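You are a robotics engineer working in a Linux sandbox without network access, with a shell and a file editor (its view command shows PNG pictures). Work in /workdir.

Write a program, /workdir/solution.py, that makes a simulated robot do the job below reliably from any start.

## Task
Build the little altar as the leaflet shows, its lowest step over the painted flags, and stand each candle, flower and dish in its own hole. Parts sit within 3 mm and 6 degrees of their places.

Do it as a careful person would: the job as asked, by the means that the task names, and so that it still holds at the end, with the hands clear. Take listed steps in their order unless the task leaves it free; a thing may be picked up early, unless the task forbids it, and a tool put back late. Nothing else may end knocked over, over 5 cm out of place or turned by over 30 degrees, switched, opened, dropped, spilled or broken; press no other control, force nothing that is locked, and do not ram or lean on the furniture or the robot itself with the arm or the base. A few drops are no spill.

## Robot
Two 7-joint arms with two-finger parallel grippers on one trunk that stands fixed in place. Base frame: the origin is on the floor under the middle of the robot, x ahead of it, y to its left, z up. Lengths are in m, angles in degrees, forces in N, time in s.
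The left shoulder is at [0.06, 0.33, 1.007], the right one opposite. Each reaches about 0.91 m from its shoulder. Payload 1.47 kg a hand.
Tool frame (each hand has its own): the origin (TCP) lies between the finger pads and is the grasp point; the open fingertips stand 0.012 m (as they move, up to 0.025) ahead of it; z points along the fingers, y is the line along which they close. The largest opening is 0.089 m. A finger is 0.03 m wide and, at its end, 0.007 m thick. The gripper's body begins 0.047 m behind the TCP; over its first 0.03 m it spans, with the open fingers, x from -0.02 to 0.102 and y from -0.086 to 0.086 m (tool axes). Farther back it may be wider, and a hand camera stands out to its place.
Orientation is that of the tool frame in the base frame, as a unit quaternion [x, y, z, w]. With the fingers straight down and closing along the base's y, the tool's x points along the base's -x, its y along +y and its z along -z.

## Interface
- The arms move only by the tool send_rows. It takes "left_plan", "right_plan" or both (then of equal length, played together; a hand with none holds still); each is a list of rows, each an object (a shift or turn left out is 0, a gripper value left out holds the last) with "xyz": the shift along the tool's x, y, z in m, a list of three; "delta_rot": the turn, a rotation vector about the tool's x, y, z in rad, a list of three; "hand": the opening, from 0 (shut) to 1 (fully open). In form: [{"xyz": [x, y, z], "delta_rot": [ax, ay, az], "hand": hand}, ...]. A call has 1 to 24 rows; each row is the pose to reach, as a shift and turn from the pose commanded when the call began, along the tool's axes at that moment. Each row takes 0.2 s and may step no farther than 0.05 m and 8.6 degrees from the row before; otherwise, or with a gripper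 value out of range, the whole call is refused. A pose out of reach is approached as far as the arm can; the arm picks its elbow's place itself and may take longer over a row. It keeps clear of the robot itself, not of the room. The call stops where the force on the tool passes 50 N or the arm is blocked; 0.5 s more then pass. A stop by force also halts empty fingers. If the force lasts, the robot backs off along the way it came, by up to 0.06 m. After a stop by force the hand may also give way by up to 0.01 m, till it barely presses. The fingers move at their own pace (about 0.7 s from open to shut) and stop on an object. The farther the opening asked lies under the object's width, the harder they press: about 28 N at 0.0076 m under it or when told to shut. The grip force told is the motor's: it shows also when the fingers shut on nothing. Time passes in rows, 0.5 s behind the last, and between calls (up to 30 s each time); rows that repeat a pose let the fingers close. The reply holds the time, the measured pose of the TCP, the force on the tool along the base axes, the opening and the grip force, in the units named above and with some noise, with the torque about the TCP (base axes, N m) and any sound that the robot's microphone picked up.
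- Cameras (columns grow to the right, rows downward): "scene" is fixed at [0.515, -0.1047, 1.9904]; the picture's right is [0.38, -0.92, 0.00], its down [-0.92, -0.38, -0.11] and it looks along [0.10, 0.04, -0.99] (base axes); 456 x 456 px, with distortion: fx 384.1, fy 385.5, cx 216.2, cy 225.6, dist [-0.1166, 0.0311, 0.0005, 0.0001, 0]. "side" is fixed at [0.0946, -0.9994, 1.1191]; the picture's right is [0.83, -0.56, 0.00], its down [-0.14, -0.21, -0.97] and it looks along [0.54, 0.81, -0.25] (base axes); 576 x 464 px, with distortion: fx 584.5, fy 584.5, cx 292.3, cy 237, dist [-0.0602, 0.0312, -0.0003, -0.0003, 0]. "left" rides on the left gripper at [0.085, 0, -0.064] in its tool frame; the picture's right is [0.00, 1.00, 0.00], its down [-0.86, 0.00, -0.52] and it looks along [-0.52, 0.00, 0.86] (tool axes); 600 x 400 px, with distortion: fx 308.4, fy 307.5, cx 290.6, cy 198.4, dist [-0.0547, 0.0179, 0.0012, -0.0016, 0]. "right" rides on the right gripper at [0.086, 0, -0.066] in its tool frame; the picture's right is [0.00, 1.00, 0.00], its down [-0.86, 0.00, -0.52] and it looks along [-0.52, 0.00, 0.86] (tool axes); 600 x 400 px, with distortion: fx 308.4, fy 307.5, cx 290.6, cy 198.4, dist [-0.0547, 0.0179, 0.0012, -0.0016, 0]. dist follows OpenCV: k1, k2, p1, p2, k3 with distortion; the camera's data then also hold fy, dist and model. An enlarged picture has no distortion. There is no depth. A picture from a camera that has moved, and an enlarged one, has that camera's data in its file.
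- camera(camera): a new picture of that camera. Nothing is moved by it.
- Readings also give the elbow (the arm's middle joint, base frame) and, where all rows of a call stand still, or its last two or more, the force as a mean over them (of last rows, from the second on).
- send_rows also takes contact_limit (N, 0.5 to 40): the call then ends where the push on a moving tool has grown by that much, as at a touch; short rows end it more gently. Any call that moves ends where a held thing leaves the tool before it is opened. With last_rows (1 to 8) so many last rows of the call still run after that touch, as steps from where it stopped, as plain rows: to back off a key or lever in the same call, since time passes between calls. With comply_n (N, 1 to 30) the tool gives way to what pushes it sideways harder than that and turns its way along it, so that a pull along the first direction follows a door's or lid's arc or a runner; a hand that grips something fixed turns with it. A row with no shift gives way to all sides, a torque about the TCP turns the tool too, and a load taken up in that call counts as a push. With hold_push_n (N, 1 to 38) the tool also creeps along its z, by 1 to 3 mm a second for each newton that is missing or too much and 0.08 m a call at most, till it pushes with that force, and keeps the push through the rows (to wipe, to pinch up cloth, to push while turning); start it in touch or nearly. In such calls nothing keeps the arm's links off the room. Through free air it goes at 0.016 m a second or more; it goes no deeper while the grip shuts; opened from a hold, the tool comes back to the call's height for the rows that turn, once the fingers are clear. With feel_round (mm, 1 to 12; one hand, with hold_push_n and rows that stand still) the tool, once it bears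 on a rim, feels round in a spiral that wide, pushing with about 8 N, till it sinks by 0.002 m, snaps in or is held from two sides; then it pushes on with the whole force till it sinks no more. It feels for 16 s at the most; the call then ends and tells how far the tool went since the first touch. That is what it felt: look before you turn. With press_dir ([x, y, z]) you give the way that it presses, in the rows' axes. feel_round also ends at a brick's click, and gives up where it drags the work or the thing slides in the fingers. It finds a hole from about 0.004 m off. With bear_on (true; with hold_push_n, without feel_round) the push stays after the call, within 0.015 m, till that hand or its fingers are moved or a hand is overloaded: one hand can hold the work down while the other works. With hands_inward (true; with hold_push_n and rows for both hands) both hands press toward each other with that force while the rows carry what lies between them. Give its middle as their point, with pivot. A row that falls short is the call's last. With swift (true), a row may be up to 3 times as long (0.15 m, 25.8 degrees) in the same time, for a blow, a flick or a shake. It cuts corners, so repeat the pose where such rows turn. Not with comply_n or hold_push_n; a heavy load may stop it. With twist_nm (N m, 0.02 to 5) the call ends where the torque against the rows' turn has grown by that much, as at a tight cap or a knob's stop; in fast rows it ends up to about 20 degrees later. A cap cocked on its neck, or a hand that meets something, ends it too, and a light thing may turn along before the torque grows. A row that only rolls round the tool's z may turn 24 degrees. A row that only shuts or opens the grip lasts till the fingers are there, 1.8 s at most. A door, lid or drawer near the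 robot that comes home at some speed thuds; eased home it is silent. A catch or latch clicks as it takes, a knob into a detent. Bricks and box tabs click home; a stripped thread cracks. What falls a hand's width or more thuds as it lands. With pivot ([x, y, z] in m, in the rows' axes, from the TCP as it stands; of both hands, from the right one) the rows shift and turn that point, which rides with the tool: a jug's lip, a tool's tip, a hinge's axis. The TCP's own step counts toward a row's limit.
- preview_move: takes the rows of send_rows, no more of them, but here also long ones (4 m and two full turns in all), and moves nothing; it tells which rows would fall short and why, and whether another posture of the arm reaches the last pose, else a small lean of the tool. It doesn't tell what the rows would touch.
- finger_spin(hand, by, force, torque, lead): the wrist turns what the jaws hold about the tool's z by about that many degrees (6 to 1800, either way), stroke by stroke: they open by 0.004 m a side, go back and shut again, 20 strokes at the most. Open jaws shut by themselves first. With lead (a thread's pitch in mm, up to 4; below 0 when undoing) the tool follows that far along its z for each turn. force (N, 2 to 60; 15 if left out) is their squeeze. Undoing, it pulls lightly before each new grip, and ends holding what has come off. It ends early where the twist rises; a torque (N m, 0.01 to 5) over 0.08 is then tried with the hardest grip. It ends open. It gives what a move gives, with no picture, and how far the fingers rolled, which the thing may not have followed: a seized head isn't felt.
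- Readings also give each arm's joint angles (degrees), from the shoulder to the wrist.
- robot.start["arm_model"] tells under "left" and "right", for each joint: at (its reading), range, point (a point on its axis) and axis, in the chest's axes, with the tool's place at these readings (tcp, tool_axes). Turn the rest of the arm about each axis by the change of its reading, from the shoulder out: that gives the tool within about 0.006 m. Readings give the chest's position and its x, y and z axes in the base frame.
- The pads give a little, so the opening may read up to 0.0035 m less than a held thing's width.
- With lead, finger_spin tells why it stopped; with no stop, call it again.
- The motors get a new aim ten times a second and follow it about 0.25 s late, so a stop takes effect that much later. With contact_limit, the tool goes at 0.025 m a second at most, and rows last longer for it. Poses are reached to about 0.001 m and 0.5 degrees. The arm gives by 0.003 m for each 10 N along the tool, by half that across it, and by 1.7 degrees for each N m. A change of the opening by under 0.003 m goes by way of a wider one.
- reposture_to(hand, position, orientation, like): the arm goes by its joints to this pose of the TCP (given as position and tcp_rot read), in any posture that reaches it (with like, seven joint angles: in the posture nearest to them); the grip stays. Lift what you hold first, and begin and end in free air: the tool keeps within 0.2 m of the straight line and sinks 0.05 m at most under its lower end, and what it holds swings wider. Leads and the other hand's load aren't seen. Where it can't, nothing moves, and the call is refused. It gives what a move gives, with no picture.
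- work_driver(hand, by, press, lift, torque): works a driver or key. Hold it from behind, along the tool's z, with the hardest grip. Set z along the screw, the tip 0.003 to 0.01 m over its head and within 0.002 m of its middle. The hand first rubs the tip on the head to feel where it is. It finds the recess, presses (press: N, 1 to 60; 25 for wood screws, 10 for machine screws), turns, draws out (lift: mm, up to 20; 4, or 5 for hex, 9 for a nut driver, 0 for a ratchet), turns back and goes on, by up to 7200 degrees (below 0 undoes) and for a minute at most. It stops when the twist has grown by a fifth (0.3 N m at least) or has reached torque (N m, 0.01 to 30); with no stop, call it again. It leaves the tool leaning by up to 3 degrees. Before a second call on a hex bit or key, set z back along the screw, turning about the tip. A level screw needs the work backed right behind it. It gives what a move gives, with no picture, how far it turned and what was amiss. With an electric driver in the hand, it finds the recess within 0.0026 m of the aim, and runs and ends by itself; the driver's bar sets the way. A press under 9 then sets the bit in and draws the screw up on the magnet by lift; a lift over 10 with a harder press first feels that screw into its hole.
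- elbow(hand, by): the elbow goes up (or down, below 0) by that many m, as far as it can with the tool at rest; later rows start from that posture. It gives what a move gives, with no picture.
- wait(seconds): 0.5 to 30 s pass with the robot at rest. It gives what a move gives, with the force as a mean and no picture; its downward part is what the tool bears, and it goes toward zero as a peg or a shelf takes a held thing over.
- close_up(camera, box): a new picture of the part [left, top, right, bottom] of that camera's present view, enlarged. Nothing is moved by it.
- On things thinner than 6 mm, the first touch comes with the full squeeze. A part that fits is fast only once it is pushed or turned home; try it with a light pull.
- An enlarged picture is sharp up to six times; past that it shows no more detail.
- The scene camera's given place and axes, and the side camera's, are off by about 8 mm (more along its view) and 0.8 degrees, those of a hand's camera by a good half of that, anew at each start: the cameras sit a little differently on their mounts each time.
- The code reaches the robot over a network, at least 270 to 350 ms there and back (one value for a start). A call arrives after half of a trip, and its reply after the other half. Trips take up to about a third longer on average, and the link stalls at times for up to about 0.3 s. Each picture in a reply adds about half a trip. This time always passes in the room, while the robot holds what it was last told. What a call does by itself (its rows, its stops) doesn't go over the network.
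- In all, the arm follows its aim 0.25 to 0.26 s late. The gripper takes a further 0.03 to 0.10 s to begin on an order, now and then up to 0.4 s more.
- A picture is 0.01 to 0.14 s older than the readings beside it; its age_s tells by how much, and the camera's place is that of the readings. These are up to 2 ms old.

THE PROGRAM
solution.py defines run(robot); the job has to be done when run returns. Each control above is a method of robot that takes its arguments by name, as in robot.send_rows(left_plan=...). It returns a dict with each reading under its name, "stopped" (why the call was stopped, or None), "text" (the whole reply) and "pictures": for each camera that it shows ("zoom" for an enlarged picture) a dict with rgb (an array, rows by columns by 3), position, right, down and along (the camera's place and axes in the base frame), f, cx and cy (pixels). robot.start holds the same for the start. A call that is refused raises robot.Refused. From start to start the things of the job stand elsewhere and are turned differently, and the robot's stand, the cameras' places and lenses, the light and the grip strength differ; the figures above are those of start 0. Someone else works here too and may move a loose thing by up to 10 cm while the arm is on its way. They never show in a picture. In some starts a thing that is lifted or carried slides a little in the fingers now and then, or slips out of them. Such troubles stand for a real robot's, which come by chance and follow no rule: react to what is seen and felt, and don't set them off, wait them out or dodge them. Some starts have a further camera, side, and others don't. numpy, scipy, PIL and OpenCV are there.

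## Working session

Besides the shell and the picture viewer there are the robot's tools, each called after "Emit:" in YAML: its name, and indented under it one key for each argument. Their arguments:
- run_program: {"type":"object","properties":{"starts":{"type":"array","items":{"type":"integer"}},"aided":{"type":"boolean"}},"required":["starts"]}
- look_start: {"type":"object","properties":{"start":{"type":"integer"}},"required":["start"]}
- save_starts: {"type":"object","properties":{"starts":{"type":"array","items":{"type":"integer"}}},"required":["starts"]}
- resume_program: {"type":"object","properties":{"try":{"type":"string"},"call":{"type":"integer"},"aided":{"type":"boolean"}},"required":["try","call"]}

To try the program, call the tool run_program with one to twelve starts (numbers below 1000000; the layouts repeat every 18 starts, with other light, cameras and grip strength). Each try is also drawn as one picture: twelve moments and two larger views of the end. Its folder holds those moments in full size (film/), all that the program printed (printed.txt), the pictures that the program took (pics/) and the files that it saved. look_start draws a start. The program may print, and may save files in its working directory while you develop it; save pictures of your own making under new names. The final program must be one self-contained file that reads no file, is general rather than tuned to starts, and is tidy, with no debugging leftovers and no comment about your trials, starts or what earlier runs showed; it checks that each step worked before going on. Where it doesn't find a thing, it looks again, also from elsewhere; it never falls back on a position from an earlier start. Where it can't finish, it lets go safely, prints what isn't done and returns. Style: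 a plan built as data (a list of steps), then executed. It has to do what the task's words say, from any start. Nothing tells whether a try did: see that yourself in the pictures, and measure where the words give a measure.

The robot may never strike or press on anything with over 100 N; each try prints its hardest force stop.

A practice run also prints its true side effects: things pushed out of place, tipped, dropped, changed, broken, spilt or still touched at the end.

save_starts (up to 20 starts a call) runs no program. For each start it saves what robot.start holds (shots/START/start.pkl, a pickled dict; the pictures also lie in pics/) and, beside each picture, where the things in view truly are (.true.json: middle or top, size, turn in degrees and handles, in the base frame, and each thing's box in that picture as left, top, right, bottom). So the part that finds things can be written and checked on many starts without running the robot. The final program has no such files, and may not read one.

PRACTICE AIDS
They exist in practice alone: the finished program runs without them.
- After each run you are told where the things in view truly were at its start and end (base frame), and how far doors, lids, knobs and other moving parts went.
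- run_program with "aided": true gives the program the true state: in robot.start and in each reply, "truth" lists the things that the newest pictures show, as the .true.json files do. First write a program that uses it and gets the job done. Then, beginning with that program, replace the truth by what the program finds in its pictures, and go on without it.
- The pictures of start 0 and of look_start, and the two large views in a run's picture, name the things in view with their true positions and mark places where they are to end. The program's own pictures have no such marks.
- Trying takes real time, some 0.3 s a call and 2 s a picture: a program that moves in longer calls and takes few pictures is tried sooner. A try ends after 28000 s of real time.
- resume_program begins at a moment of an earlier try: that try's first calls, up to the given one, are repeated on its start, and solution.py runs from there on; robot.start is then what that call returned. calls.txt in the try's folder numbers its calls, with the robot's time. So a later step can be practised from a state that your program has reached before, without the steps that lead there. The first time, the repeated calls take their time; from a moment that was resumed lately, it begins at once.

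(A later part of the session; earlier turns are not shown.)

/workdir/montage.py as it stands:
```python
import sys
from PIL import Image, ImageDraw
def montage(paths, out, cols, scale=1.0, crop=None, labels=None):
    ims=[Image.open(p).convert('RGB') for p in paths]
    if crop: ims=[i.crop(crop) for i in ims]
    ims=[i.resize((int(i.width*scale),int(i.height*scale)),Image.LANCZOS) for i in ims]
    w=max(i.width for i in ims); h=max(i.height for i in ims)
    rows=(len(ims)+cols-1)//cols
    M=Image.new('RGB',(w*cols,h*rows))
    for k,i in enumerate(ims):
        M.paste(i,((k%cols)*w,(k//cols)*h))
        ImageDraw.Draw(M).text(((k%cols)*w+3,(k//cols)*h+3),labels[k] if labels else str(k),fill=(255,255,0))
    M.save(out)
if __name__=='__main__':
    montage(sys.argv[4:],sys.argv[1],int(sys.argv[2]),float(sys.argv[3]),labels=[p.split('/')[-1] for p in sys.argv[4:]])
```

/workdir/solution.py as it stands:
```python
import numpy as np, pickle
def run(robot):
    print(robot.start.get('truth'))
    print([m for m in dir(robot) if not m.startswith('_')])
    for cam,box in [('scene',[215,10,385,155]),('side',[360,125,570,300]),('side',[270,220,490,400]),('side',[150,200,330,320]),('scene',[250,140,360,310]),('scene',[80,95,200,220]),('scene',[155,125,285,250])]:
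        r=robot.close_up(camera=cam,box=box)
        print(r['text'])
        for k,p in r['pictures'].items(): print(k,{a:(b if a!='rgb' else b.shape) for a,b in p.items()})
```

Emit:
run_program:
  starts: [0]
  aided: true

```text
start 0: the program ran to its end; ended at 3 s after 7 calls; force stops 0; side effects: none; picture: runs/002_start0/film.png
truly, at the start (base frame, m): altar base middle [0.764, -0.029, 0.751], turned -91.0 degrees; stepped side middle [0.845, -0.272, 0.8], turned -90.0 degrees; stepped side middle [0.845, -0.328, 0.8], turned -90.0 degrees; altar step middle [0.723, 0.167, 0.756], turned 0.0 degrees; altar step middle [0.741, 0.369, 0.756], turned 5.0 degrees; altar step middle [0.776, 0.261, 0.756], turned 2.0 degrees; wooden cross middle [0.695, -0.32, 0.799], turned -90.0 degrees; arch post middle [0.645, -0.27, 0.791], turned -90.0 degrees; potted marigold middle [0.695, -0.27, 0.772], turned -90.0 degrees; altar candle middle [0.645, -0.32, 0.773], turned -90.0 degrees; altar candle middle [0.595, -0.32, 0.773], turned -90.0 degrees; gourd bowl middle [0.592, 0.076, 0.753], turned -71.0 degrees; arch post middle [0.645, -0.37, 0.791], turned -90.0 degrees; potted marigold middle [0.695, -0.37, 0.772], turned -90.0 degrees; altar candle middle [0.595, -0.27, 0.773], turned -90.0 degrees; altar candle middle [0.595, -0.37, 0.773], turned -90.0 degrees
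truly, at the end (base frame, m): altar base middle [0.764, -0.029, 0.751], turned -91.0 degrees; stepped side middle [0.845, -0.272, 0.8], turned -90.0 degrees; stepped side middle [0.845, -0.328, 0.8], turned -90.0 degrees; altar step middle [0.723, 0.167, 0.756], turned 0.0 degrees; altar step middle [0.741, 0.369, 0.756], turned 5.0 degrees; altar step middle [0.776, 0.261, 0.756], turned 2.0 degrees; wooden cross middle [0.695, -0.32, 0.799], turned -90.0 degrees; arch post middle [0.645, -0.27, 0.791], turned -90.0 degrees; potted marigold middle [0.695, -0.27, 0.772], turned -90.0 degrees; altar candle middle [0.645, -0.32, 0.773], turned -90.0 degrees; altar candle middle [0.595, -0.32, 0.773], turned -90.0 degrees; gourd bowl middle [0.592, 0.076, 0.753], turned -71.0 degrees; arch post middle [0.645, -0.37, 0.791], turned -90.0 degrees; potted marigold middle [0.695, -0.37, 0.772], turned -90.0 degrees; altar candle middle [0.595, -0.27, 0.773], turned -90.0 degrees; altar candle middle [0.595, -0.37, 0.773], turned -90.0 degrees
 [0.744, 0.801]}, {'name': 'altar candle', 'centre': [0.595, -0.27, 0.773], 'size': [0.019, 0.019, 0.058], 'yaw': -90.0, 'tilt': 0, 'foot_top_z': [0.744, 0.802]}, {'name': 'altar candle', 'centre': [0.595, -0.37, 0.773], 'size': [0.019, 0.019, 0.058], 'yaw': -90.0, 'tilt': 0, 'foot_top_z': [0.744, 0.802]}]
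['Refused', 'start']
2.53 times; it has an f, cx and cy of its own
zoom {'position': array([ 0.515 , -0.1047,  1.9904]), 'right': array([ 0.383 , -0.9237,  0.    ]), 'down': array([-0.9186, -0.3809, -0.1055]), 'along': array([ 0.0975,  0.0404, -0.9944]), 'f': 971.7, 'cx': 3.2, 'cy': 605.5, 'age_s': 0.039, 'rgb': (456, 456, 3)}
2.60 times; it has an f, cx and cy of its own
zoom {'position': array([ 0.0946, -0.9994,  1.1191]), 'right': array([ 0.8316, -0.5553,  0.    ]), 'down': array([-0.1394, -0.2088, -0.968 ]), 'along': array([ 0.5375,  0.805 , -0.251 ]), 'f': 1517.3, 'cx': -165.8, 'cy': 294.8, 'age_s': 0.03, 'rgb': (461, 576, 3)}
2.53 times; it has an f, cx and cy of its own
zoom {'position': array([ 0.0946, -0.9994,  1.1191]), 'right': array([ 0.8316, -0.5553,  0.    ]), 'down': array([-0.1394, -0.2088, -0.968 ]), 'along': array([ 0.5375,  0.805 , -0.251 ]), 'f': 1480.1, 'cx': 63.2, 'cy': 43.2, 'age_s': 0.032, 'rgb': (461, 576, 3)}
3.19 times; it has an f, cx and cy of its own
zoom {'position': array([ 0.0946, -0.9994,  1.1191]), 'right': array([ 0.8316, -0.5553,  0.    ]), 'down': array([-0.1394, -0.2088, -0.968 ]), 'along': array([ 0.5375,  0.805 , -0.251 ]), 'f': 1863.8, 'cx': 455.6, 'cy': 156.6, 'age_s': 0.024, 'rgb': (461, 576, 3)}
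2.63 times; it has an f, cx and cy of its own
zoom {'position': array([ 0.515 , -0.1047,  1.9904]), 'right': array([ 0.383 , -0.9237,  0.    ]), 'down': array([-0.9186, -0.3809, -0.1055]), 'along': array([ 0.0975,  0.0404, -0.9944]), 'f': 1011.7, 'cx': -10.3, 'cy': 229.7, 'age_s': 0.05, 'rgb': (456, 456, 3)}
3.55 times; it has an f, cx and cy of its own
zoom {'position': array([ 0.515 , -0.1047,  1.9904]), 'right': array([ 0.383 , -0.9237,  0.    ]), 'down': array([-0.9186, -0.3809, -0.1055]), 'along': array([ 0.0975,  0.0404, -0.9944]), 'f': 1364.2, 'cx': 505.4, 'cy': 475.6, 'age_s': 0.042, 'rgb': (456, 456, 3)}
3.47 times; it has an f, cx and cy of its own
zoom {'position': array([ 0.515 , -0.1047,  1.9904]), 'right': array([ 0.383 , -0.9237,  0.    ]), 'down': array([-0.9186, -0.3809, -0.1055]), 'along': array([ 0.0975,  0.0404, -0.9944]), 'f': 1331.6, 'cx': 214.6, 'cy': 361.5, 'age_s': 0.034, 'rgb': (456, 456, 3)}
```

```bash
cd /workdir; ls -R runs/002_start0; cat runs/002_start0/calls.txt; python3 montage.py v/a.png 3 1.0 runs/002_start0/pics/*zoom*.png
```

```text
runs/002_start0:
calls.txt
film
film.png
pics
printed.txt
solution.py

runs/002_start0/film:
00_0s.png
01_0s.png
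02_0s.png
03_0s.png
04_0s.png
05_0s.png
06_3s.png
07_3s.png
08_3s.png
09_3s.png
10_3s.png
11_3s.png

runs/002_start0/pics:
000_left.json
000_left.png
000_right.json
000_right.png
000_scene.json
000_scene.png
000_side.json
000_side.png
001_zoom.json
001_zoom.png
002_zoom.json
002_zoom.png
003_zoom.json
003_zoom.png
004_zoom.json
004_zoom.png
005_zoom.json
005_zoom.png
006_zoom.json
006_zoom.png
007_zoom.json
007_zoom.png
1 0.2 s close_up
2 0.7 s close_up
3 1.1 s close_up
4 1.6 s close_up
5 2.0 s close_up
6 2.5 s close_up
7 3.0 s close_up
```

View /workdir/v/a.png

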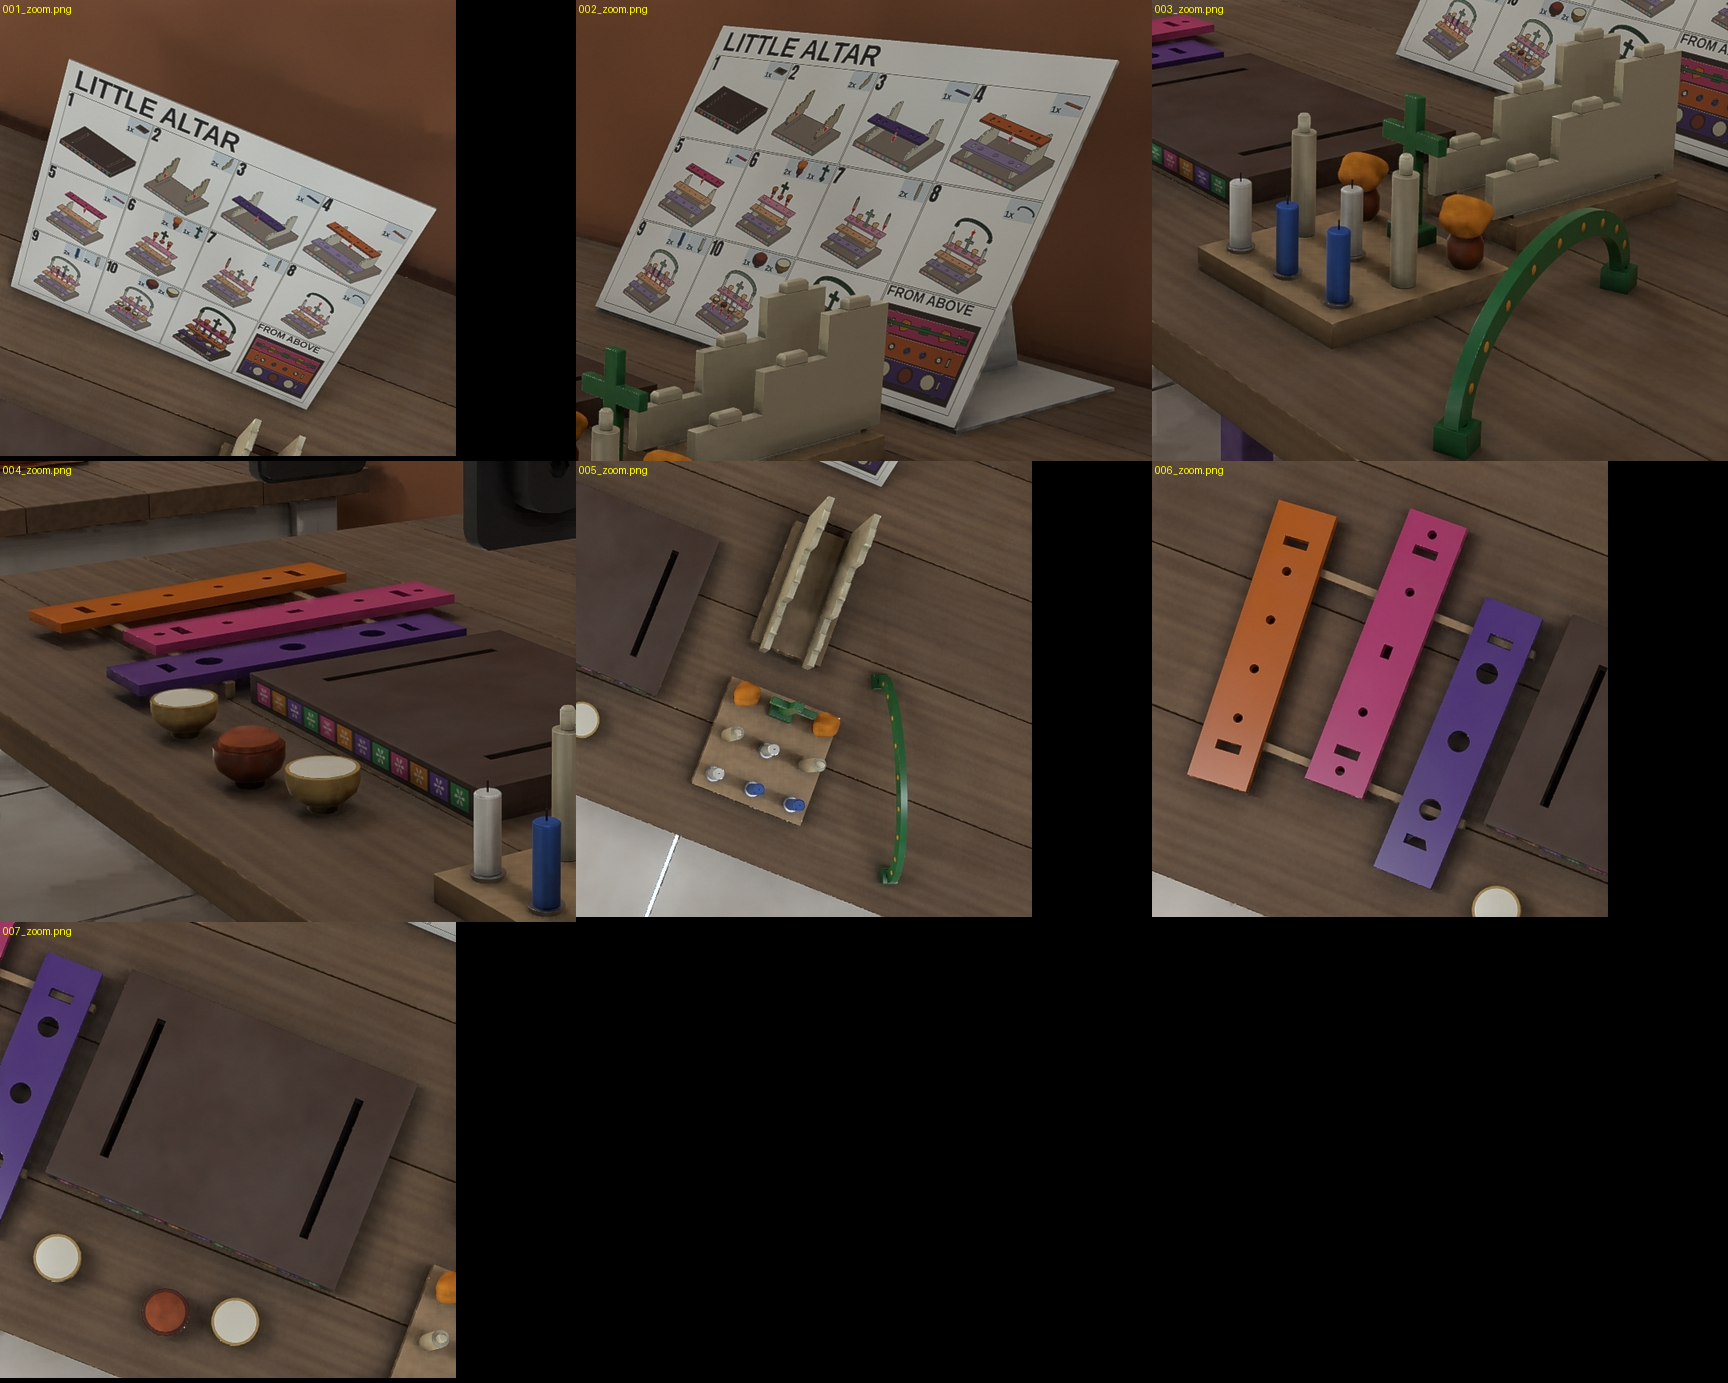

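View /workdir/runs/002_start0/film.png

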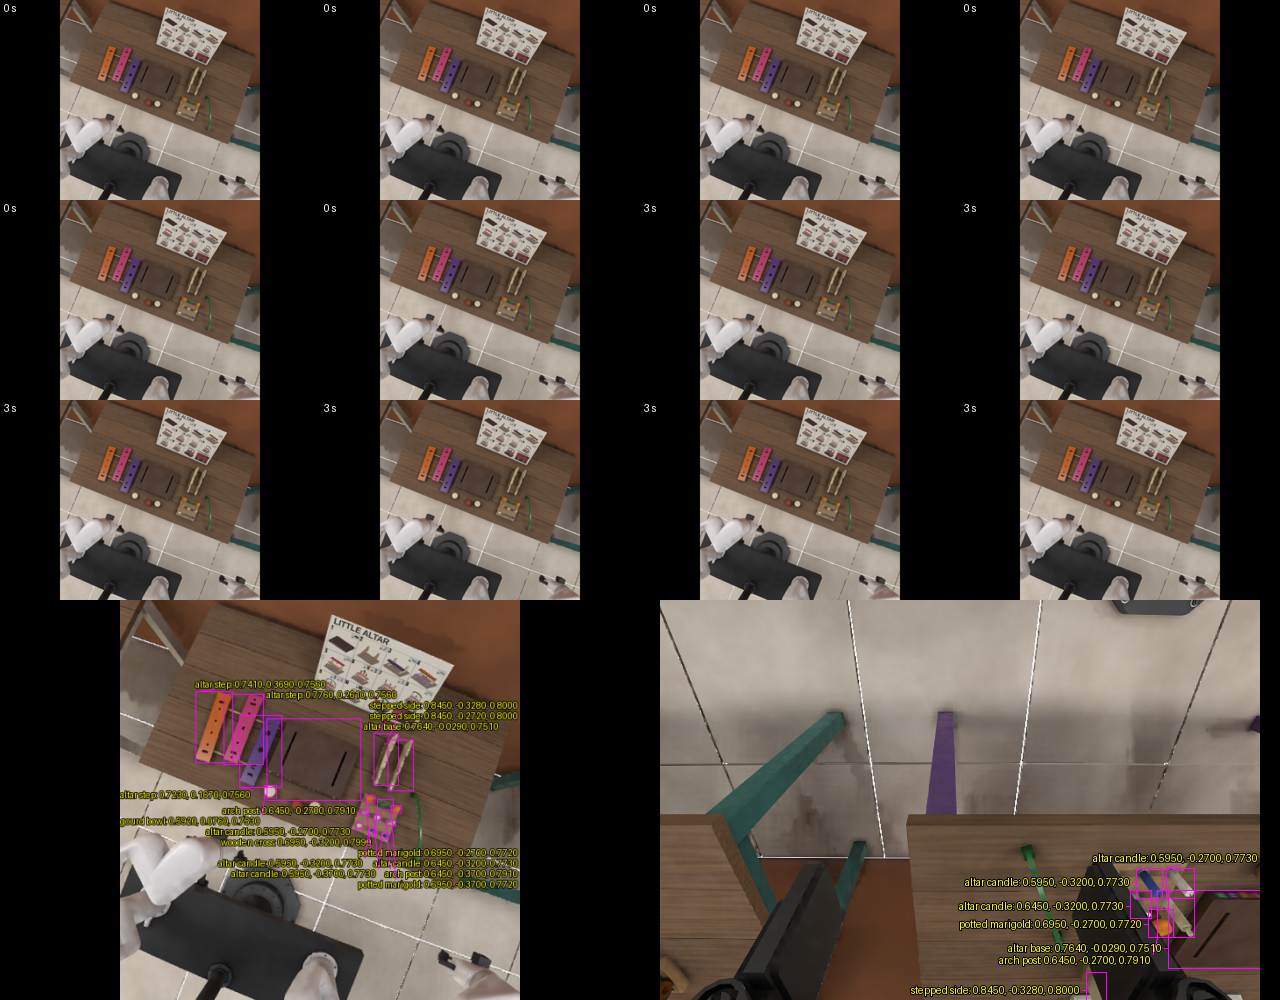

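```bash
cd /workdir
python3 - <<'EOF'
import pickle, numpy as np
for s in range(18):
    d=pickle.load(open(f'/workdir/shots/{s}/start.pkl','rb'))
    print(s,d['chest position'],np.round(d['chest axes'][0],3),d['left_position'],d['left_tcp_rot'],d['right_position'],d['right_tcp_rot'],d['arm_model']['left']['point'][0],list(d['pictures']))
    for c in ['left','scene']:
        p=d['pictures'][c]; print('    ',c,p['f'],p['fy'],p['cx'],p['cy'],p['dist'],p['rgb'].shape,p['position'])
EOF
python3 -c "
from montage import *
montage([f'shots/{i}/pics/000_side.png' for i in range(1,10)],'v/m0.png',3,0.9)"
```

```text
0 [-0.0, 0.0001, 1.007] [1. 0. 0.] [0.3814, 0.0888, 1.0703] [0.0, 1.0, 0.0, 0.0] [0.3238, -0.6311, 1.0469] [0.0, 1.0, 0.0, 0.0] [0.06, 0.33, 0.0] ['scene', 'right', 'left', 'side']
     left 308.4 307.5 290.6 198.4 [-0.0547  0.0179  0.0012 -0.0016  0.    ] (400, 600, 3) [0.2963 0.0879 1.1338]
     scene 384.1 385.5 216.2 225.6 [-1.166e-01  3.110e-02  5.000e-04  1.000e-04  0.000e+00] (456, 456, 3) [ 0.515  -0.1047  1.9904]
1 [0.0, 0.0001, 1.0071] [1. 0. 0.] [0.4934, 0.1105, 0.9947] [0.0, 1.0, 0.0, 0.001] [0.4679, -0.2739, 1.0307] [0.0, 1.0, 0.0, 0.0] [0.06, 0.33, 0.0] ['scene', 'right', 'left', 'side']
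     left 308.4 307.5 290.6 198.4 [-0.0547  0.0179  0.0012 -0.0016  0.    ] (400, 600, 3) [0.4074 0.1098 1.0604]
     scene 411.0 412.4 216.2 225.6 [-1.166e-01  3.110e-02  5.000e-04  1.000e-04  0.000e+00] (456, 456, 3) [ 0.5255 -0.215   1.8147]
2 [-0.0002, 0.0001, 1.0073] [1. 0. 0.] [0.453, 0.0947, 0.9811] [0.0, 1.0, 0.0, 0.0] [0.316, -0.638, 0.9809] [0.0, 1.0, 0.0, 0.0] [0.06, 0.33, 0.0] ['scene', 'right', 'left', 'side']
     left 308.4 307.5 290.6 198.4 [-0.0547  0.0179  0.0012 -0.0016  0.    ] (400, 600, 3) [0.3665 0.0955 1.0471]
     scene 455.7 457.3 216.2 225.6 [-1.166e-01  3.110e-02  5.000e-04  1.000e-04  0.000e+00] (456, 456, 3) [ 0.3896 -0.2727  1.937 ]
3 [0.0001, -0.0, 1.0071] [1. 0. 0.] [0.4516, 0.1016, 1.0083] [0.0, 1.0, 0.0, 0.0] [0.3156, -0.6384, 1.0746] [0.0, 1.0, 0.0, 0.0] [0.06, 0.33, 0.0] ['scene', 'right', 'left', 'side']
     left 308.4 307.5 290.6 198.4 [-0.0547  0.0179  0.0012 -0.0016  0.    ] (400, 600, 3) [0.364  0.1016 1.0743]
     scene 362.8 364.1 216.2 225.6 [-1.166e-01  3.110e-02  5.000e-04  1.000e-04  0.000e+00] (456, 456, 3) [0.4181 0.1716 1.924 ]
4 [0.0002, 0.0, 1.0069] [1. 0. 0.] [0.3847, 0.0737, 1.0846] [0.0, 1.0, 0.0, 0.0] [0.3125, -0.6408, 1.0638] [0.0, 1.0, 0.0, 0.0] [0.06, 0.33, 0.0] ['scene', 'right', 'left', 'side']
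     left 308.4 307.5 290.6 198.4 [-0.0547  0.0179  0.0012 -0.0016  0.    ] (400, 600, 3) [0.2989 0.0736 1.1505]
     scene 442.9 444.4 216.2 225.6 [-1.166e-01  3.110e-02  5.000e-04  1.000e-04  0.000e+00] (456, 456, 3) [ 0.3846 -0.2462  1.9536]
5 [-0.0002, 0.0001, 1.007] [1. 0. 0.] [0.4426, 0.1357, 1.0542] [0.0, 1.0, 0.0, 0.0] [0.3195, -0.6351, 1.0664] [0.0, 1.0, 0.001, 0.0] [0.06, 0.33, 0.0] ['scene', 'right', 'left', 'side']
     left 308.4 307.5 290.6 198.4 [-0.0547  0.0179  0.0012 -0.0016  0.    ] (400, 600, 3) [0.3565 0.1363 1.12  ]
     scene 562.9 564.9 216.2 225.6 [-1.166e-01  3.110e-02  5.000e-04  1.000e-04  0.000e+00] (456, 456, 3) [ 0.2809 -0.461   2.2595]
6 [0.0001, -0.0001, 1.007] [1. 0. 0.] [0.3857, 0.0677, 1.0736] [0.0, 1.0, 0.0, 0.0] [0.5469, -0.2868, 1.0128] [0.0, 1.0, 0.0, 0.0] [0.06, 0.33, 0.0] ['scene', 'right', 'left', 'side']
     left 308.4 307.5 290.6 198.4 [-0.0547  0.0179  0.0012 -0.0016  0.    ] (400, 600, 3) [0.2996 0.0666 1.1395]
     scene 384.6 385.9 216.2 225.6 [-1.166e-01  3.110e-02  5.000e-04  1.000e-04  0.000e+00] (456, 456, 3) [0.5322 0.251  1.8075]
7 [0.0001, 0.0, 1.007] [1. 0. 0.] [0.3687, 0.1327, 1.0882] [0.0, 1.0, 0.0, 0.0] [0.3845, -0.2572, 1.084] [0.0, 1.0, 0.0, 0.0] [0.06, 0.33, 0.0] ['scene', 'right', 'left', 'side']
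     left 308.4 307.5 290.6 198.4 [-0.0547  0.0179  0.0012 -0.0016  0.    ] (400, 600, 3) [0.2824 0.1334 1.154 ]
     scene 390.2 391.6 216.2 225.6 [-1.166e-01  3.110e-02  5.000e-04  1.000e-04  0.000e+00] (456, 456, 3) [0.3823 0.1431 1.809 ]
8 [-0.0001, 0.0, 1.0071] [1. 0. 0.] [0.3856, 0.067, 1.0671] [0.0, 1.0, 0.0, 0.0] [0.3758, -0.2696, 1.0728] [0.0, 1.0, 0.0, 0.0] [0.06, 0.33, 0.0] ['scene', 'right', 'left', 'side']
     left 308.4 307.5 290.6 198.4 [-0.0547  0.0179  0.0012 -0.0016  0.    ] (400, 600, 3) [0.3002 0.0673 1.1332]
     scene 417.0 418.5 216.2 225.6 [-1.166e-01  3.110e-02  5.000e-04  1.000e-04  0.000e+00] (456, 456, 3) [0.5105 0.1451 1.8479]
9 [0.0001, -0.0001, 1.0071] [1. 0. 0.] [0.4389, 0.1469, 1.0675] [0.0, 1.0, 0.0, 0.0] [0.5713, -0.316, 1.0182] [0.001, 1.0, 0.0, 0.001] [0.06, 0.33, 0.0] ['scene', 'right', 'left', 'side']
     left 308.4 307.5 290.6 198.4 [-0.0547  0.0179  0.0012 -0.0016  0.    ] (400, 600, 3) [0.3518 0.1474 1.1334]
     scene 362.3 363.6 216.2 225.6 [-1.166e-01  3.110e-02  5.000e-04  1.000e-04  0.000e+00] (456, 456, 3) [0.4472 0.1295 1.8268]
10 [-0.0001, -0.0001, 1.0071] [1. 0. 0.] [0.3845, 0.0752, 1.077] [0.0, 1.0, 0.0, 0.0] [0.3205, -0.6343, 1.047] [0.0, 1.0, 0.0, 0.0] [0.06, 0.33, 0.0] ['scene', 'right', 'left', 'side']
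     left 308.4 307.5 290.6 198.4 [-0.0547  0.0179  0.0012 -0.0016  0.    ] (400, 600, 3) [0.2974 0.0757 1.1428]
     scene 422.3 423.8 216.2 225.6 [-1.166e-01  3.110e-02  5.000e-04  1.000e-04  0.000e+00] (456, 456, 3) [ 0.4463 -0.2133  1.9718]
11 [0.0, -0.0001, 1.007] [1. 0. 0.] [0.496, 0.1092, 1.0379] [0.0, 1.0, 0.0, 0.001] [0.3084, -0.6436, 1.0483] [0.0, 1.0, 0.001, 0.001] [0.06, 0.33, 0.0] ['scene', 'right', 'left', 'side']
     left 308.4 307.5 290.6 198.4 [-0.0547  0.0179  0.0012 -0.0016  0.    ] (400, 600, 3) [0.4098 0.1079 1.1036]
     scene 420.8 422.3 216.2 225.6 [-1.166e-01  3.110e-02  5.000e-04  1.000e-04  0.000e+00] (456, 456, 3) [0.377  0.0683 1.9575]
12 [-0.0001, 0.0001, 1.0072] [1. 0. 0.] [0.3838, 0.0773, 1.0621] [0.0, 1.0, 0.0, 0.0] [0.3118, -0.6414, 1.0914] [0.0, 1.0, 0.0, 0.0] [0.06, 0.33, 0.0] ['scene', 'right', 'left', 'side']
     left 308.4 307.5 290.6 198.4 [-0.0547  0.0179  0.0012 -0.0016  0.    ] (400, 600, 3) [0.2976 0.0784 1.1282]
     scene 431.8 433.3 216.2 225.6 [-1.166e-01  3.110e-02  5.000e-04  1.000e-04  0.000e+00] (456, 456, 3) [ 0.4918 -0.4371  1.956 ]
13 [-0.0001, -0.0001, 1.007] [1. 0. 0.] [0.3643, 0.1439, 1.0828] [0.0, 1.0, 0.0, 0.0] [0.3222, -0.6325, 0.9999] [0.0, 1.0, 0.0, 0.0] [0.06, 0.33, 0.0] ['scene', 'right', 'left', 'side']
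     left 308.4 307.5 290.6 198.4 [-0.0547  0.0179  0.0012 -0.0016  0.    ] (400, 600, 3) [0.2774 0.1446 1.1489]
     scene 394.2 395.6 216.2 225.6 [-1.166e-01  3.110e-02  5.000e-04  1.000e-04  0.000e+00] (456, 456, 3) [0.3845 0.1031 1.9389]
14 [0.0001, -0.0, 1.0069] [1. 0. 0.] [0.4563, 0.0777, 0.9948] [0.0, 1.0, 0.0, 0.0] [0.3814, -0.2624, 1.091] [0.001, 1.0, 0.0, 0.001] [0.06, 0.33, 0.0] ['scene', 'right', 'left', 'side']
     left 308.4 307.5 290.6 198.4 [-0.0547  0.0179  0.0012 -0.0016  0.    ] (400, 600, 3) [0.3705 0.0777 1.0606]
     scene 380.0 381.4 216.2 225.6 [-1.166e-01  3.110e-02  5.000e-04  1.000e-04  0.000e+00] (456, 456, 3) [ 0.4614 -0.0382  1.8434]
15 [0.0001, 0.0, 1.0072] [1. 0. 0.] [0.4497, 0.1089, 0.9967] [0.0, 1.0, 0.0, 0.0] [0.3817, -0.2614, 1.0703] [0.0, 1.0, 0.0, 0.0] [0.06, 0.33, 0.0] ['scene', 'right', 'left', 'side']
     left 308.4 307.5 290.6 198.4 [-0.0547  0.0179  0.0012 -0.0016  0.    ] (400, 600, 3) [0.3643 0.1087 1.0626]
     scene 353.0 354.3 216.2 225.6 [-1.166e-01  3.110e-02  5.000e-04  1.000e-04  0.000e+00] (456, 456, 3) [ 0.5263 -0.2001  1.8332]
16 [-0.0001, 0.0, 1.0071] [1. 0. 0.] [0.4493, 0.1111, 0.9973] [0.0, 1.0, 0.0, 0.0] [0.383, -0.26, 1.0909] [0.001, 1.0, 0.0, 0.001] [0.06, 0.33, 0.0] ['scene', 'right', 'left', 'side']
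     left 308.4 307.5 290.6 198.4 [-0.0547  0.0179  0.0012 -0.0016  0.    ] (400, 600, 3) [0.3626 0.1122 1.0632]
     scene 392.8 394.2 216.2 225.6 [-1.166e-01  3.110e-02  5.000e-04  1.000e-04  0.000e+00] (456, 456, 3) [ 0.4846 -0.1531  1.8671]
17 [0.0, -0.0001, 1.0068] [1. 0. 0.] [0.4443, 0.1294, 1.0507] [0.0, 1.0, 0.0, 0.0] [0.4896, -0.2764, 1.028] [0.0, 1.0, 0.0, 0.0] [0.06, 0.33, 0.0] ['scene', 'right', 'left', 'side']
     left 308.4 307.5 290.6 198.4 [-0.0547  0.0179  0.0012 -0.0016  0.    ] (400, 600, 3) [0.3588 0.1284 1.1164]
     scene 511.7 513.5 216.2 225.6 [-1.166e-01  3.110e-02  5.000e-04  1.000e-04  0.000e+00] (456, 456, 3) [0.3923 0.2661 2.1485]
```

View /workdir/v/m0.png

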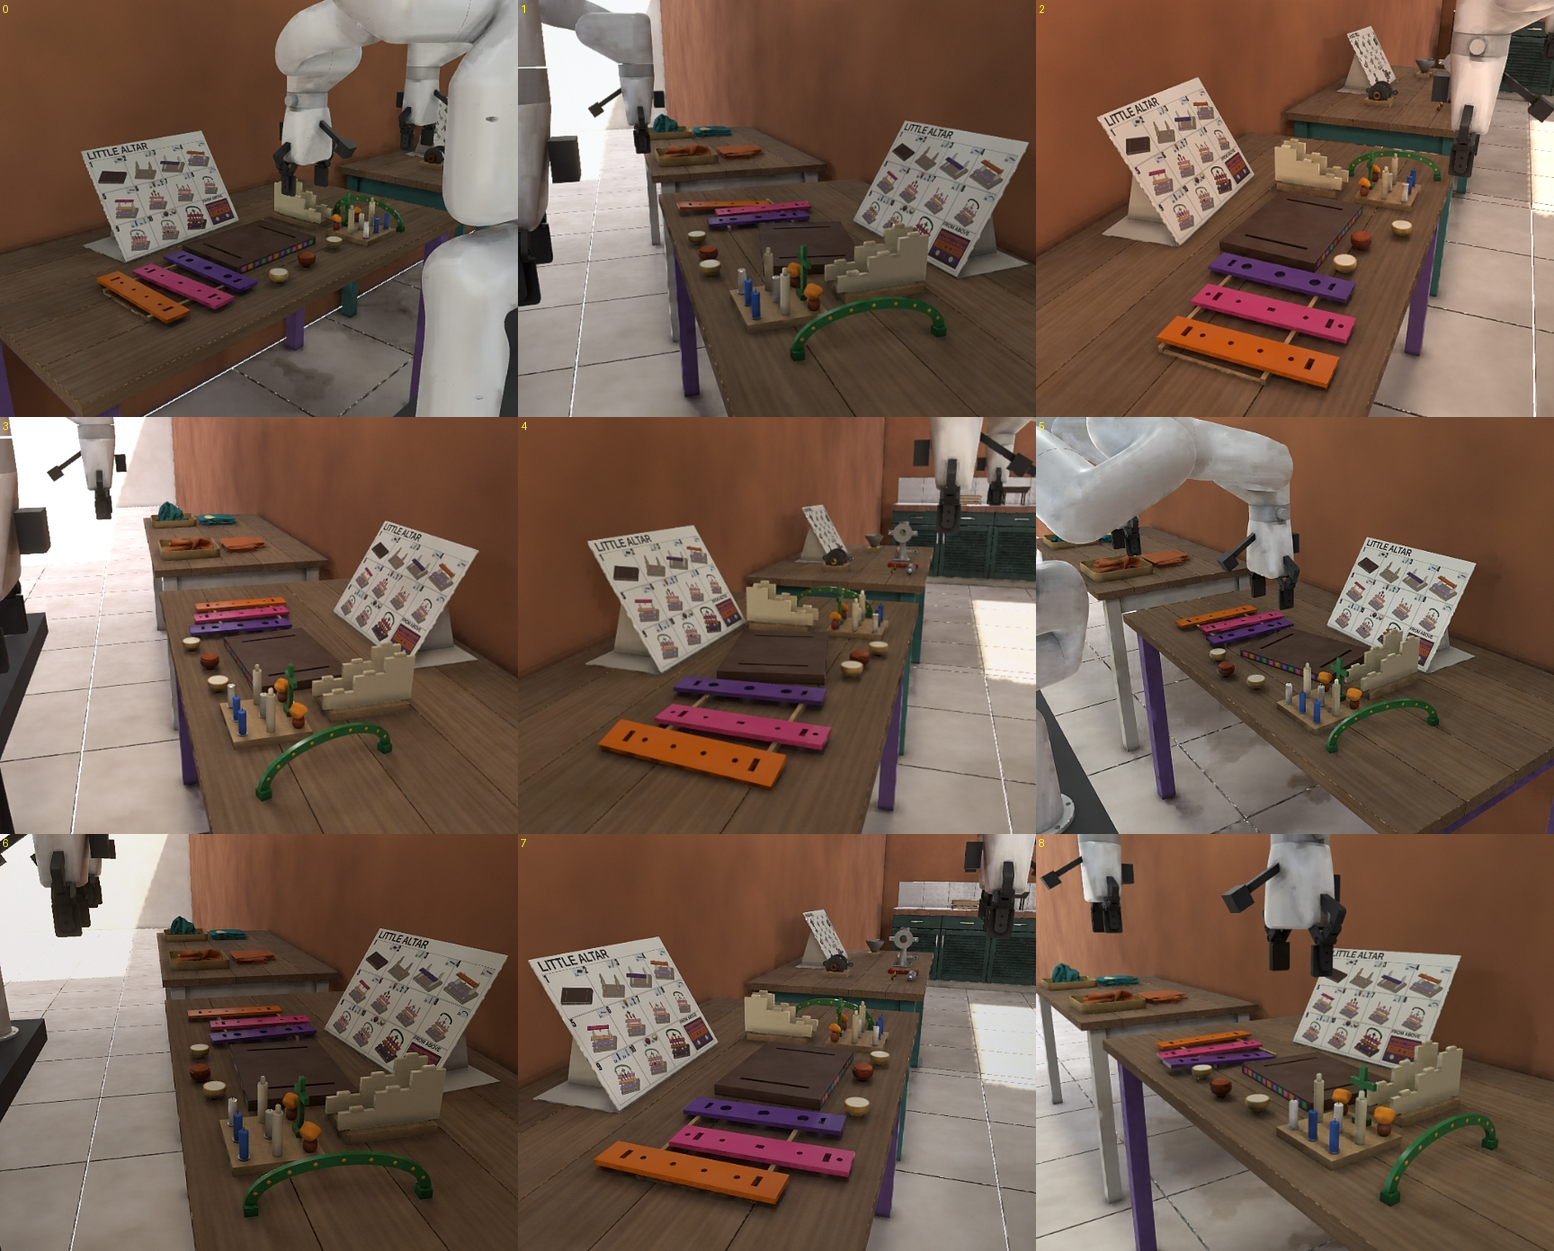

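```bash
cd /workdir; mkdir -p dev; cat > dev/x_core.py <<'EOF'
import numpy as np, pickle, cv2, time
from scipy.spatial.transform import Rotation as Rot
np.set_printoptions(precision=4, suppress=True, linewidth=160)
def pose(R, p):
    T = np.eye(4); T[:3,:3] = R; T[:3,3] = p; return T
def inv(T):
    return pose(T[:3,:3].T, -T[:3,:3].T @ T[:3,3])
def rz(d): return Rot.from_euler('z', d, degrees=True).as_matrix()
def ry(d): return Rot.from_euler('y', d, degrees=True).as_matrix()
def rx(d): return Rot.from_euler('x', d, degrees=True).as_matrix()
def tool_rot(yaw, tilt, roll=0):
    """camera on the far side; fingers lean forward by tilt, heading yaw"""
    return rz(yaw) @ ry(-tilt) @ np.diag([1., -1., -1.]) @ rz(roll)
class X:
    def __init__(s, robot):
        s.robot = robot; s.r = robot.start; s.cmd = {h: s.meas(h) for h in ('left','right')}
        s.log=[]
    def meas(s, h):
        return pose(Rot.from_quat(s.r[h+'_tcp_rot']).as_matrix(), s.r[h+'_position'])
    def rows(s, h, Ts, hand=None, lin=0.045, ang=8.0):
        out=[]; A=s.cmd[h]
        for B in Ts:
            rv=Rot.from_matrix(A[:3,:3].T@B[:3,:3]).as_rotvec()
            n=int(max(1,np.ceil(np.linalg.norm(B[:3,3]-A[:3,3])/lin),np.ceil(np.degrees(np.linalg.norm(rv))/ang)))
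            for i in range(1,n+1):
                out.append(pose(A[:3,:3]@Rot.from_rotvec(rv*i/n).as_matrix(), A[:3,3]+(B[:3,3]-A[:3,3])*i/n))
            A=B
        return out
    def go(s, h, Ts, hand=None, lin=0.045, ang=8.0, show=True, **kw):
        if isinstance(Ts,np.ndarray): Ts=[Ts]
        R=s.rows(h,Ts,lin=lin,ang=ang)
        for i in range(0,len(R),24):
            ch=R[i:i+24]; I=inv(s.cmd[h]); plan=[]
            for T in ch:
                D=I@T; row={'xyz':D[:3,3].tolist(),'delta_rot':Rot.from_matrix(D[:3,:3]).as_rotvec().tolist()}
                if hand is not None: row['hand']=hand
                plan.append(row)
            s.r=s.robot.send_rows(**{h+'_plan':plan},**kw)
            s.cmd[h]=ch[-1]
            if s.r['stopped']:
                s.cmd[h]=s.meas(h); break
        D=inv(Ts[-1])@s.meas(h)
        if show: print(h,'t',s.r['clock'],'at',s.r[h+'_position'],'err mm',(s.meas(h)[:3,3]-Ts[-1][:3,3])*1e3,'deg',np.degrees(Rot.from_matrix(D[:3,:3]).as_rotvec()).round(2),'F',s.r[h+'_contact_force'],'w',s.r[h+'_grip_width'],'q',s.r[h+'_joint angles'],s.r['stopped'] or '')
        return s.r
    def shot(s,cam,box=None,tag=''):
        r=s.robot.camera(camera=cam) if box is None else s.robot.close_up(camera=cam,box=[float(b) for b in box])
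        p=list(r['pictures'].values())[0]
        s.log.append(dict(tag=tag,cam=cam,box=box,pic=p,T={h:s.meas(h) for h in ('left','right')},w={h:s.r[h+'_grip_width'] for h in ('left','right')}))
        return p
    def save(s,name='log.pkl'):
        pickle.dump(s.log,open(name,'wb'))
    def view(s,h,target,dist,yaw,tilt,roll=0):
        R=tool_rot(yaw,tilt,roll)
        c=np.array(target)-dist*(R@np.array([-0.518,0,0.8554]))
        return pose(R,c-R@np.array([0.085,0,-0.065]))
EOF
cat > dev/e1.py <<'EOF'
def run(robot):
    x=X(robot)
    T0=x.cmd['left']
    r=x.go('left',pose(tool_rot(90,0),[0.45,0.15,1.05]))
    print(r['text']); print(r.keys(), r['pictures'].keys())
    x.go('left',pose(tool_rot(0,0),[0.5,0.15,1.05]))
    x.go('left',x.view('left',[1.02,0.0,0.86],0.38,-10,75))
    x.shot('left'); x.shot('side')
    for b in ([150,50,300,150],[300,50,450,150],[150,150,300,250],[300,150,450,250],[150,250,300,350],[300,250,450,350]):
        x.shot('left',b)
    x.go('left',x.view('left',[0.76,-0.03,0.76],0.3,-20,35))
    x.shot('left')
    x.go('left',x.view('left',[0.74,0.26,0.76],0.3,0,31))
    x.shot('left')
    x.go('right',pose(tool_rot(-90,0),[0.45,-0.45,1.05]))
    x.go('right',pose(tool_rot(0,0),[0.5,-0.35,1.05]))
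    x.go('right',x.view('right',[0.7,-0.35,0.76],0.3,0,31))
    x.shot('right')
    x.save()
EOF
cat dev/x_core.py dev/e1.py > solution.py
```

```text
(no output)
```

Emit:
run_program:
  starts: [0]
  aided: true

```text
start 0: the program ran to its end; ended at 22 s after 19 calls; force stops 0; side effects: none; picture: runs/003_start0/film.png
truly, at the start (base frame, m): altar base middle [0.764, -0.029, 0.751], turned -91.0 degrees; stepped side middle [0.845, -0.272, 0.8], turned -90.0 degrees; stepped side middle [0.845, -0.328, 0.8], turned -90.0 degrees; altar step middle [0.723, 0.167, 0.756], turned 0.0 degrees; altar step middle [0.741, 0.369, 0.756], turned 5.0 degrees; altar step middle [0.776, 0.261, 0.756], turned 2.0 degrees; wooden cross middle [0.695, -0.32, 0.799], turned -90.0 degrees; arch post middle [0.645, -0.27, 0.791], turned -90.0 degrees; potted marigold middle [0.695, -0.27, 0.772], turned -90.0 degrees; altar candle middle [0.645, -0.32, 0.773], turned -90.0 degrees; altar candle middle [0.595, -0.32, 0.773], turned -90.0 degrees; gourd bowl middle [0.592, 0.076, 0.753], turned -71.0 degrees; arch post middle [0.645, -0.37, 0.791], turned -90.0 degrees; potted marigold middle [0.695, -0.37, 0.772], turned -90.0 degrees; altar candle middle [0.595, -0.27, 0.773], turned -90.0 degrees; altar candle middle [0.595, -0.37, 0.773], turned -90.0 degrees
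truly, at the end (base frame, m): altar base middle [0.764, -0.029, 0.751], turned -91.0 degrees; stepped side middle [0.845, -0.272, 0.8], turned -90.0 degrees; stepped side middle [0.845, -0.328, 0.8], turned -90.0 degrees; altar step middle [0.723, 0.167, 0.756], turned 0.0 degrees; altar step middle [0.741, 0.369, 0.756], turned 5.0 degrees; altar step middle [0.776, 0.261, 0.756], turned 2.0 degrees; wooden cross middle [0.695, -0.32, 0.799], turned -90.0 degrees; arch post middle [0.645, -0.27, 0.791], turned -90.0 degrees; potted marigold middle [0.695, -0.27, 0.772], turned -90.0 degrees; altar candle middle [0.645, -0.32, 0.773], turned -90.0 degrees; altar candle middle [0.595, -0.32, 0.773], turned -90.0 degrees; gourd bowl middle [0.592, 0.076, 0.753], turned -71.0 degrees; arch post middle [0.645, -0.37, 0.791], turned -90.0 degrees; potted marigold middle [0.695, -0.37, 0.772], turned -90.0 degrees; altar candle middle [0.595, -0.27, 0.773], turned -90.0 degrees; altar candle middle [0.595, -0.37, 0.773], turned -90.0 degrees
: 0.2
left_joint angles: [168.5, -102.5, -27.0, 105.1, -87.8, 153.6, -175.2]
left_elbow: [0.3545, 0.3669, 0.9897]
left hand out of reach, approached as far as the arm can: row 12 (row 12: joint 7 at its end (1 is at the shoulder); short by 0.008 m and 8.0 degrees)
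right_position: [0.3234, -0.6316, 1.0468]
right_tcp_rot: [0.0, 1.0, 0.0, 0.0]
right_contact_force: [0.7, -1.1, 0.9]
right_ft_torque: [-0.01, 0.0, -0.01]
right_grip_width: 0.0889
right_grip_force: 0.3
right_joint angles: [-46.5, -15.3, -2.1, 119.6, -0.6, 75.7, 131.7]
right_elbow: [0.0394, -0.31, 1.3034]
left joints allow a turn about the tool's z of: [0.0, -350.0]
chest position: [-0.0, -0.0, 1.007]
chest axes: [[1.0, -0.0001, 0.0], [0.0001, 1.0, 0.0001], [0.0, -0.0001, 1.0]]
dict_keys(['stopped', 'text', 'clock', 'left_position', 'left_tcp_rot', 'left_contact_force', 'left_ft_torque', 'left_grip_width', 'left_grip_force', 'left_joint angles', 'left_elbow', 'left hand out of reach, approached as far as the arm can', 'right_position', 'right_tcp_rot', 'right_contact_force', 'right_ft_torque', 'right_grip_width', 'right_grip_force', 'right_joint angles', 'right_elbow', "left joints allow a turn about the tool's z of", 'chest position', 'chest axes', 'truth', 'pictures']) dict_keys([])
left t 4.4 at [0.4442, 0.1446, 1.0514] err mm [-55.8  -5.4   1.4] deg [ -0.13  -0.13 -97.7 ] F [-0.7, -0.2, 0.1] w 0.089 q [168.4, -102.3, -27.0, 104.8, -87.9, 153.6, -175.3] 
left t 5.4 at [0.4441, 0.1458, 1.051] err mm [-357.0318  107.2076   15.6644] deg [ 69.4  -50.25 -89.72] F [0.5, -0.5, 0.8] w 0.089 q [169.8, -102.9, -25.8, 104.6, -88.8, 155.3, -175.2] 
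left t 10.0 at [0.4441, 0.146, 1.0509] err mm [-266.8101  158.1327   93.5543] deg [  36.19  -21.42 -113.27] F [-0.1, -0.9, 0.0] w 0.089 q [169.8, -102.9, -25.8, 104.6, -88.9, 155.3, -175.2] 
left t 12.7 at [0.2046, 0.0332, 1.1101] err mm [-497.053  -226.8     149.5909] deg [  36.13  -32.03 -110.55] F [-0.3, 0.0, -0.2] w 0.089 q [157.0, -73.8, -43.3, 116.9, -42.8, 110.3, -130.6] 
right t 16.4 at [0.4505, -0.4501, 1.0498] err mm [ 0.5 -0.1 -0.2] deg [-0.24  0.08 -0.32] F [-0.3, 0.5, 0.4] w 0.0889 q [-24.0, -13.7, 6.2, 117.5, 1.4, 76.2, 71.4] 
right t 19.6 at [0.5002, -0.35, 1.0502] err mm [0.2 0.  0.2] deg [-0.34 -0.11  0.  ] F [-0.7, 0.2, 0.5] w 0.0889 q [-10.2, -7.6, 7.2, 111.5, 0.7, 76.1, -3.2] 
right t 21.4 at [0.6616, -0.3495, 0.9603] err mm [-0.053   0.5    -0.2091] deg [ 0.22 -0.4   0.06] F [0.6, 0.6, 1.2] w 0.0889 q [-9.2, 8.6, 7.3, 120.3, 0.8, 20.6, -3.0]
```

```bash
cd /workdir; sed -i 's/pose(tool_rot(90,0),\[0.45,0.15,1.05\])/pose(tool_rot(-90,0),[0.45,0.15,1.05])/; /print(r\[.text.\])/d' dev/e1.py; cat dev/x_core.py dev/e1.py > solution.py
```

```text
(no output)
```

Emit:
run_program:
  starts: [0]

```text
start 0: the program ran to its end; ended at 29 s after 19 calls; force stops 0; side effects: none; picture: runs/004_start0/film.png
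truly, at the start (base frame, m): altar base middle [0.764, -0.029, 0.751], turned -91.0 degrees; stepped side middle [0.845, -0.272, 0.8], turned -90.0 degrees; stepped side middle [0.845, -0.328, 0.8], turned -90.0 degrees; altar step middle [0.723, 0.167, 0.756], turned 0.0 degrees; altar step middle [0.741, 0.369, 0.756], turned 5.0 degrees; altar step middle [0.776, 0.261, 0.756], turned 2.0 degrees; wooden cross middle [0.695, -0.32, 0.799], turned -90.0 degrees; arch post middle [0.645, -0.27, 0.791], turned -90.0 degrees; potted marigold middle [0.695, -0.27, 0.772], turned -90.0 degrees; altar candle middle [0.645, -0.32, 0.773], turned -90.0 degrees; altar candle middle [0.595, -0.32, 0.773], turned -90.0 degrees; gourd bowl middle [0.592, 0.076, 0.753], turned -71.0 degrees; arch post middle [0.645, -0.37, 0.791], turned -90.0 degrees; potted marigold middle [0.695, -0.37, 0.772], turned -90.0 degrees; altar candle middle [0.595, -0.27, 0.773], turned -90.0 degrees; altar candle middle [0.595, -0.37, 0.773], turned -90.0 degrees
truly, at the end (base frame, m): altar base middle [0.764, -0.029, 0.751], turned -91.0 degrees; stepped side middle [0.845, -0.272, 0.8], turned -90.0 degrees; stepped side middle [0.845, -0.328, 0.8], turned -90.0 degrees; altar step middle [0.723, 0.167, 0.756], turned 0.0 degrees; altar step middle [0.741, 0.369, 0.756], turned 5.0 degrees; altar step middle [0.776, 0.261, 0.756], turned 2.0 degrees; wooden cross middle [0.695, -0.32, 0.799], turned -90.0 degrees; arch post middle [0.645, -0.27, 0.791], turned -90.0 degrees; potted marigold middle [0.695, -0.27, 0.772], turned -90.0 degrees; altar candle middle [0.645, -0.32, 0.773], turned -90.0 degrees; altar candle middle [0.595, -0.32, 0.773], turned -90.0 degrees; gourd bowl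 middle [0.592, 0.076, 0.753], turned -71.0 degrees; arch post middle [0.645, -0.37, 0.791], turned -90.0 degrees; potted marigold middle [0.695, -0.37, 0.772], turned -90.0 degrees; altar candle middle [0.595, -0.27, 0.773], turned -90.0 degrees; altar candle middle [0.595, -0.37, 0.773], turned -90.0 degrees
left t 3.1 at [0.4498, 0.1494, 1.0505] err mm [-0.2 -0.6  0.5] deg [ 0.24 -0.08 -0.16] F [-0.2, 0.1, 0.5] w 0.089 q [35.2, -9.9, -9.3, 113.8, -1.8, 75.9, -63.5] 
left t 6.4 at [0.4997, 0.1499, 1.0503] err mm [-0.3 -0.1  0.3] deg [ 0.11  0.   -0.11] F [-0.7, -0.2, 0.1] w 0.089 q [28.9, -0.9, -6.5, 104.2, -0.2, 76.7, 22.5] 
left t 10.0 at [0.8025, 0.0407, 1.0372] err mm [1.3682 2.1076 1.8644] deg [ 0.01 -0.18 -0.02] F [0.5, -0.6, 0.9] w 0.089 q [59.4, 57.0, -66.8, 86.2, -35.2, -23.3, 82.1] 
left t 16.4 at [0.7102, -0.0124, 0.9574] err mm [-0.7101 -0.2673  0.0543] deg [ 0.2   0.09 -0.12] F [-1.1, 0.8, 0.1] w 0.089 q [13.1, 33.5, 18.8, 87.9, -30.6, 27.8, 29.1] 
left t 19.2 at [0.7015, 0.2611, 0.9597] err mm [-0.153   1.1    -0.8091] deg [-0.16 -0.04 -0.28] F [-0.4, 0.7, -1.1] w 0.089 q [-8.3, 16.8, 15.5, 109.8, -17.6, 23.9, 19.7] 
right t 22.9 at [0.4506, -0.4495, 1.0506] err mm [0.6 0.5 0.6] deg [-0.24  0.08  0.08] F [0.1, 0.4, 0.4] w 0.0889 q [-24.0, -13.7, 6.3, 117.4, 1.4, 76.3, 71.8] 
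right t 26.1 at [0.5003, -0.3503, 1.0497] err mm [ 0.3 -0.3 -0.3] deg [-0.11  0.23  0.  ] F [0.0, 0.2, 0.6] w 0.0889 q [-10.2, -7.7, 7.1, 111.7, 0.8, 75.8, -3.3] 
right t 28.1 at [0.6615, -0.3496, 0.9595] err mm [-0.153   0.4    -1.0091] deg [ 0.   -0.04  0.  ] F [-0.2, -0.6, -0.1] w 0.0889 q [-9.1, 8.6, 7.2, 120.7, 0.2, 19.8, -2.5]
```

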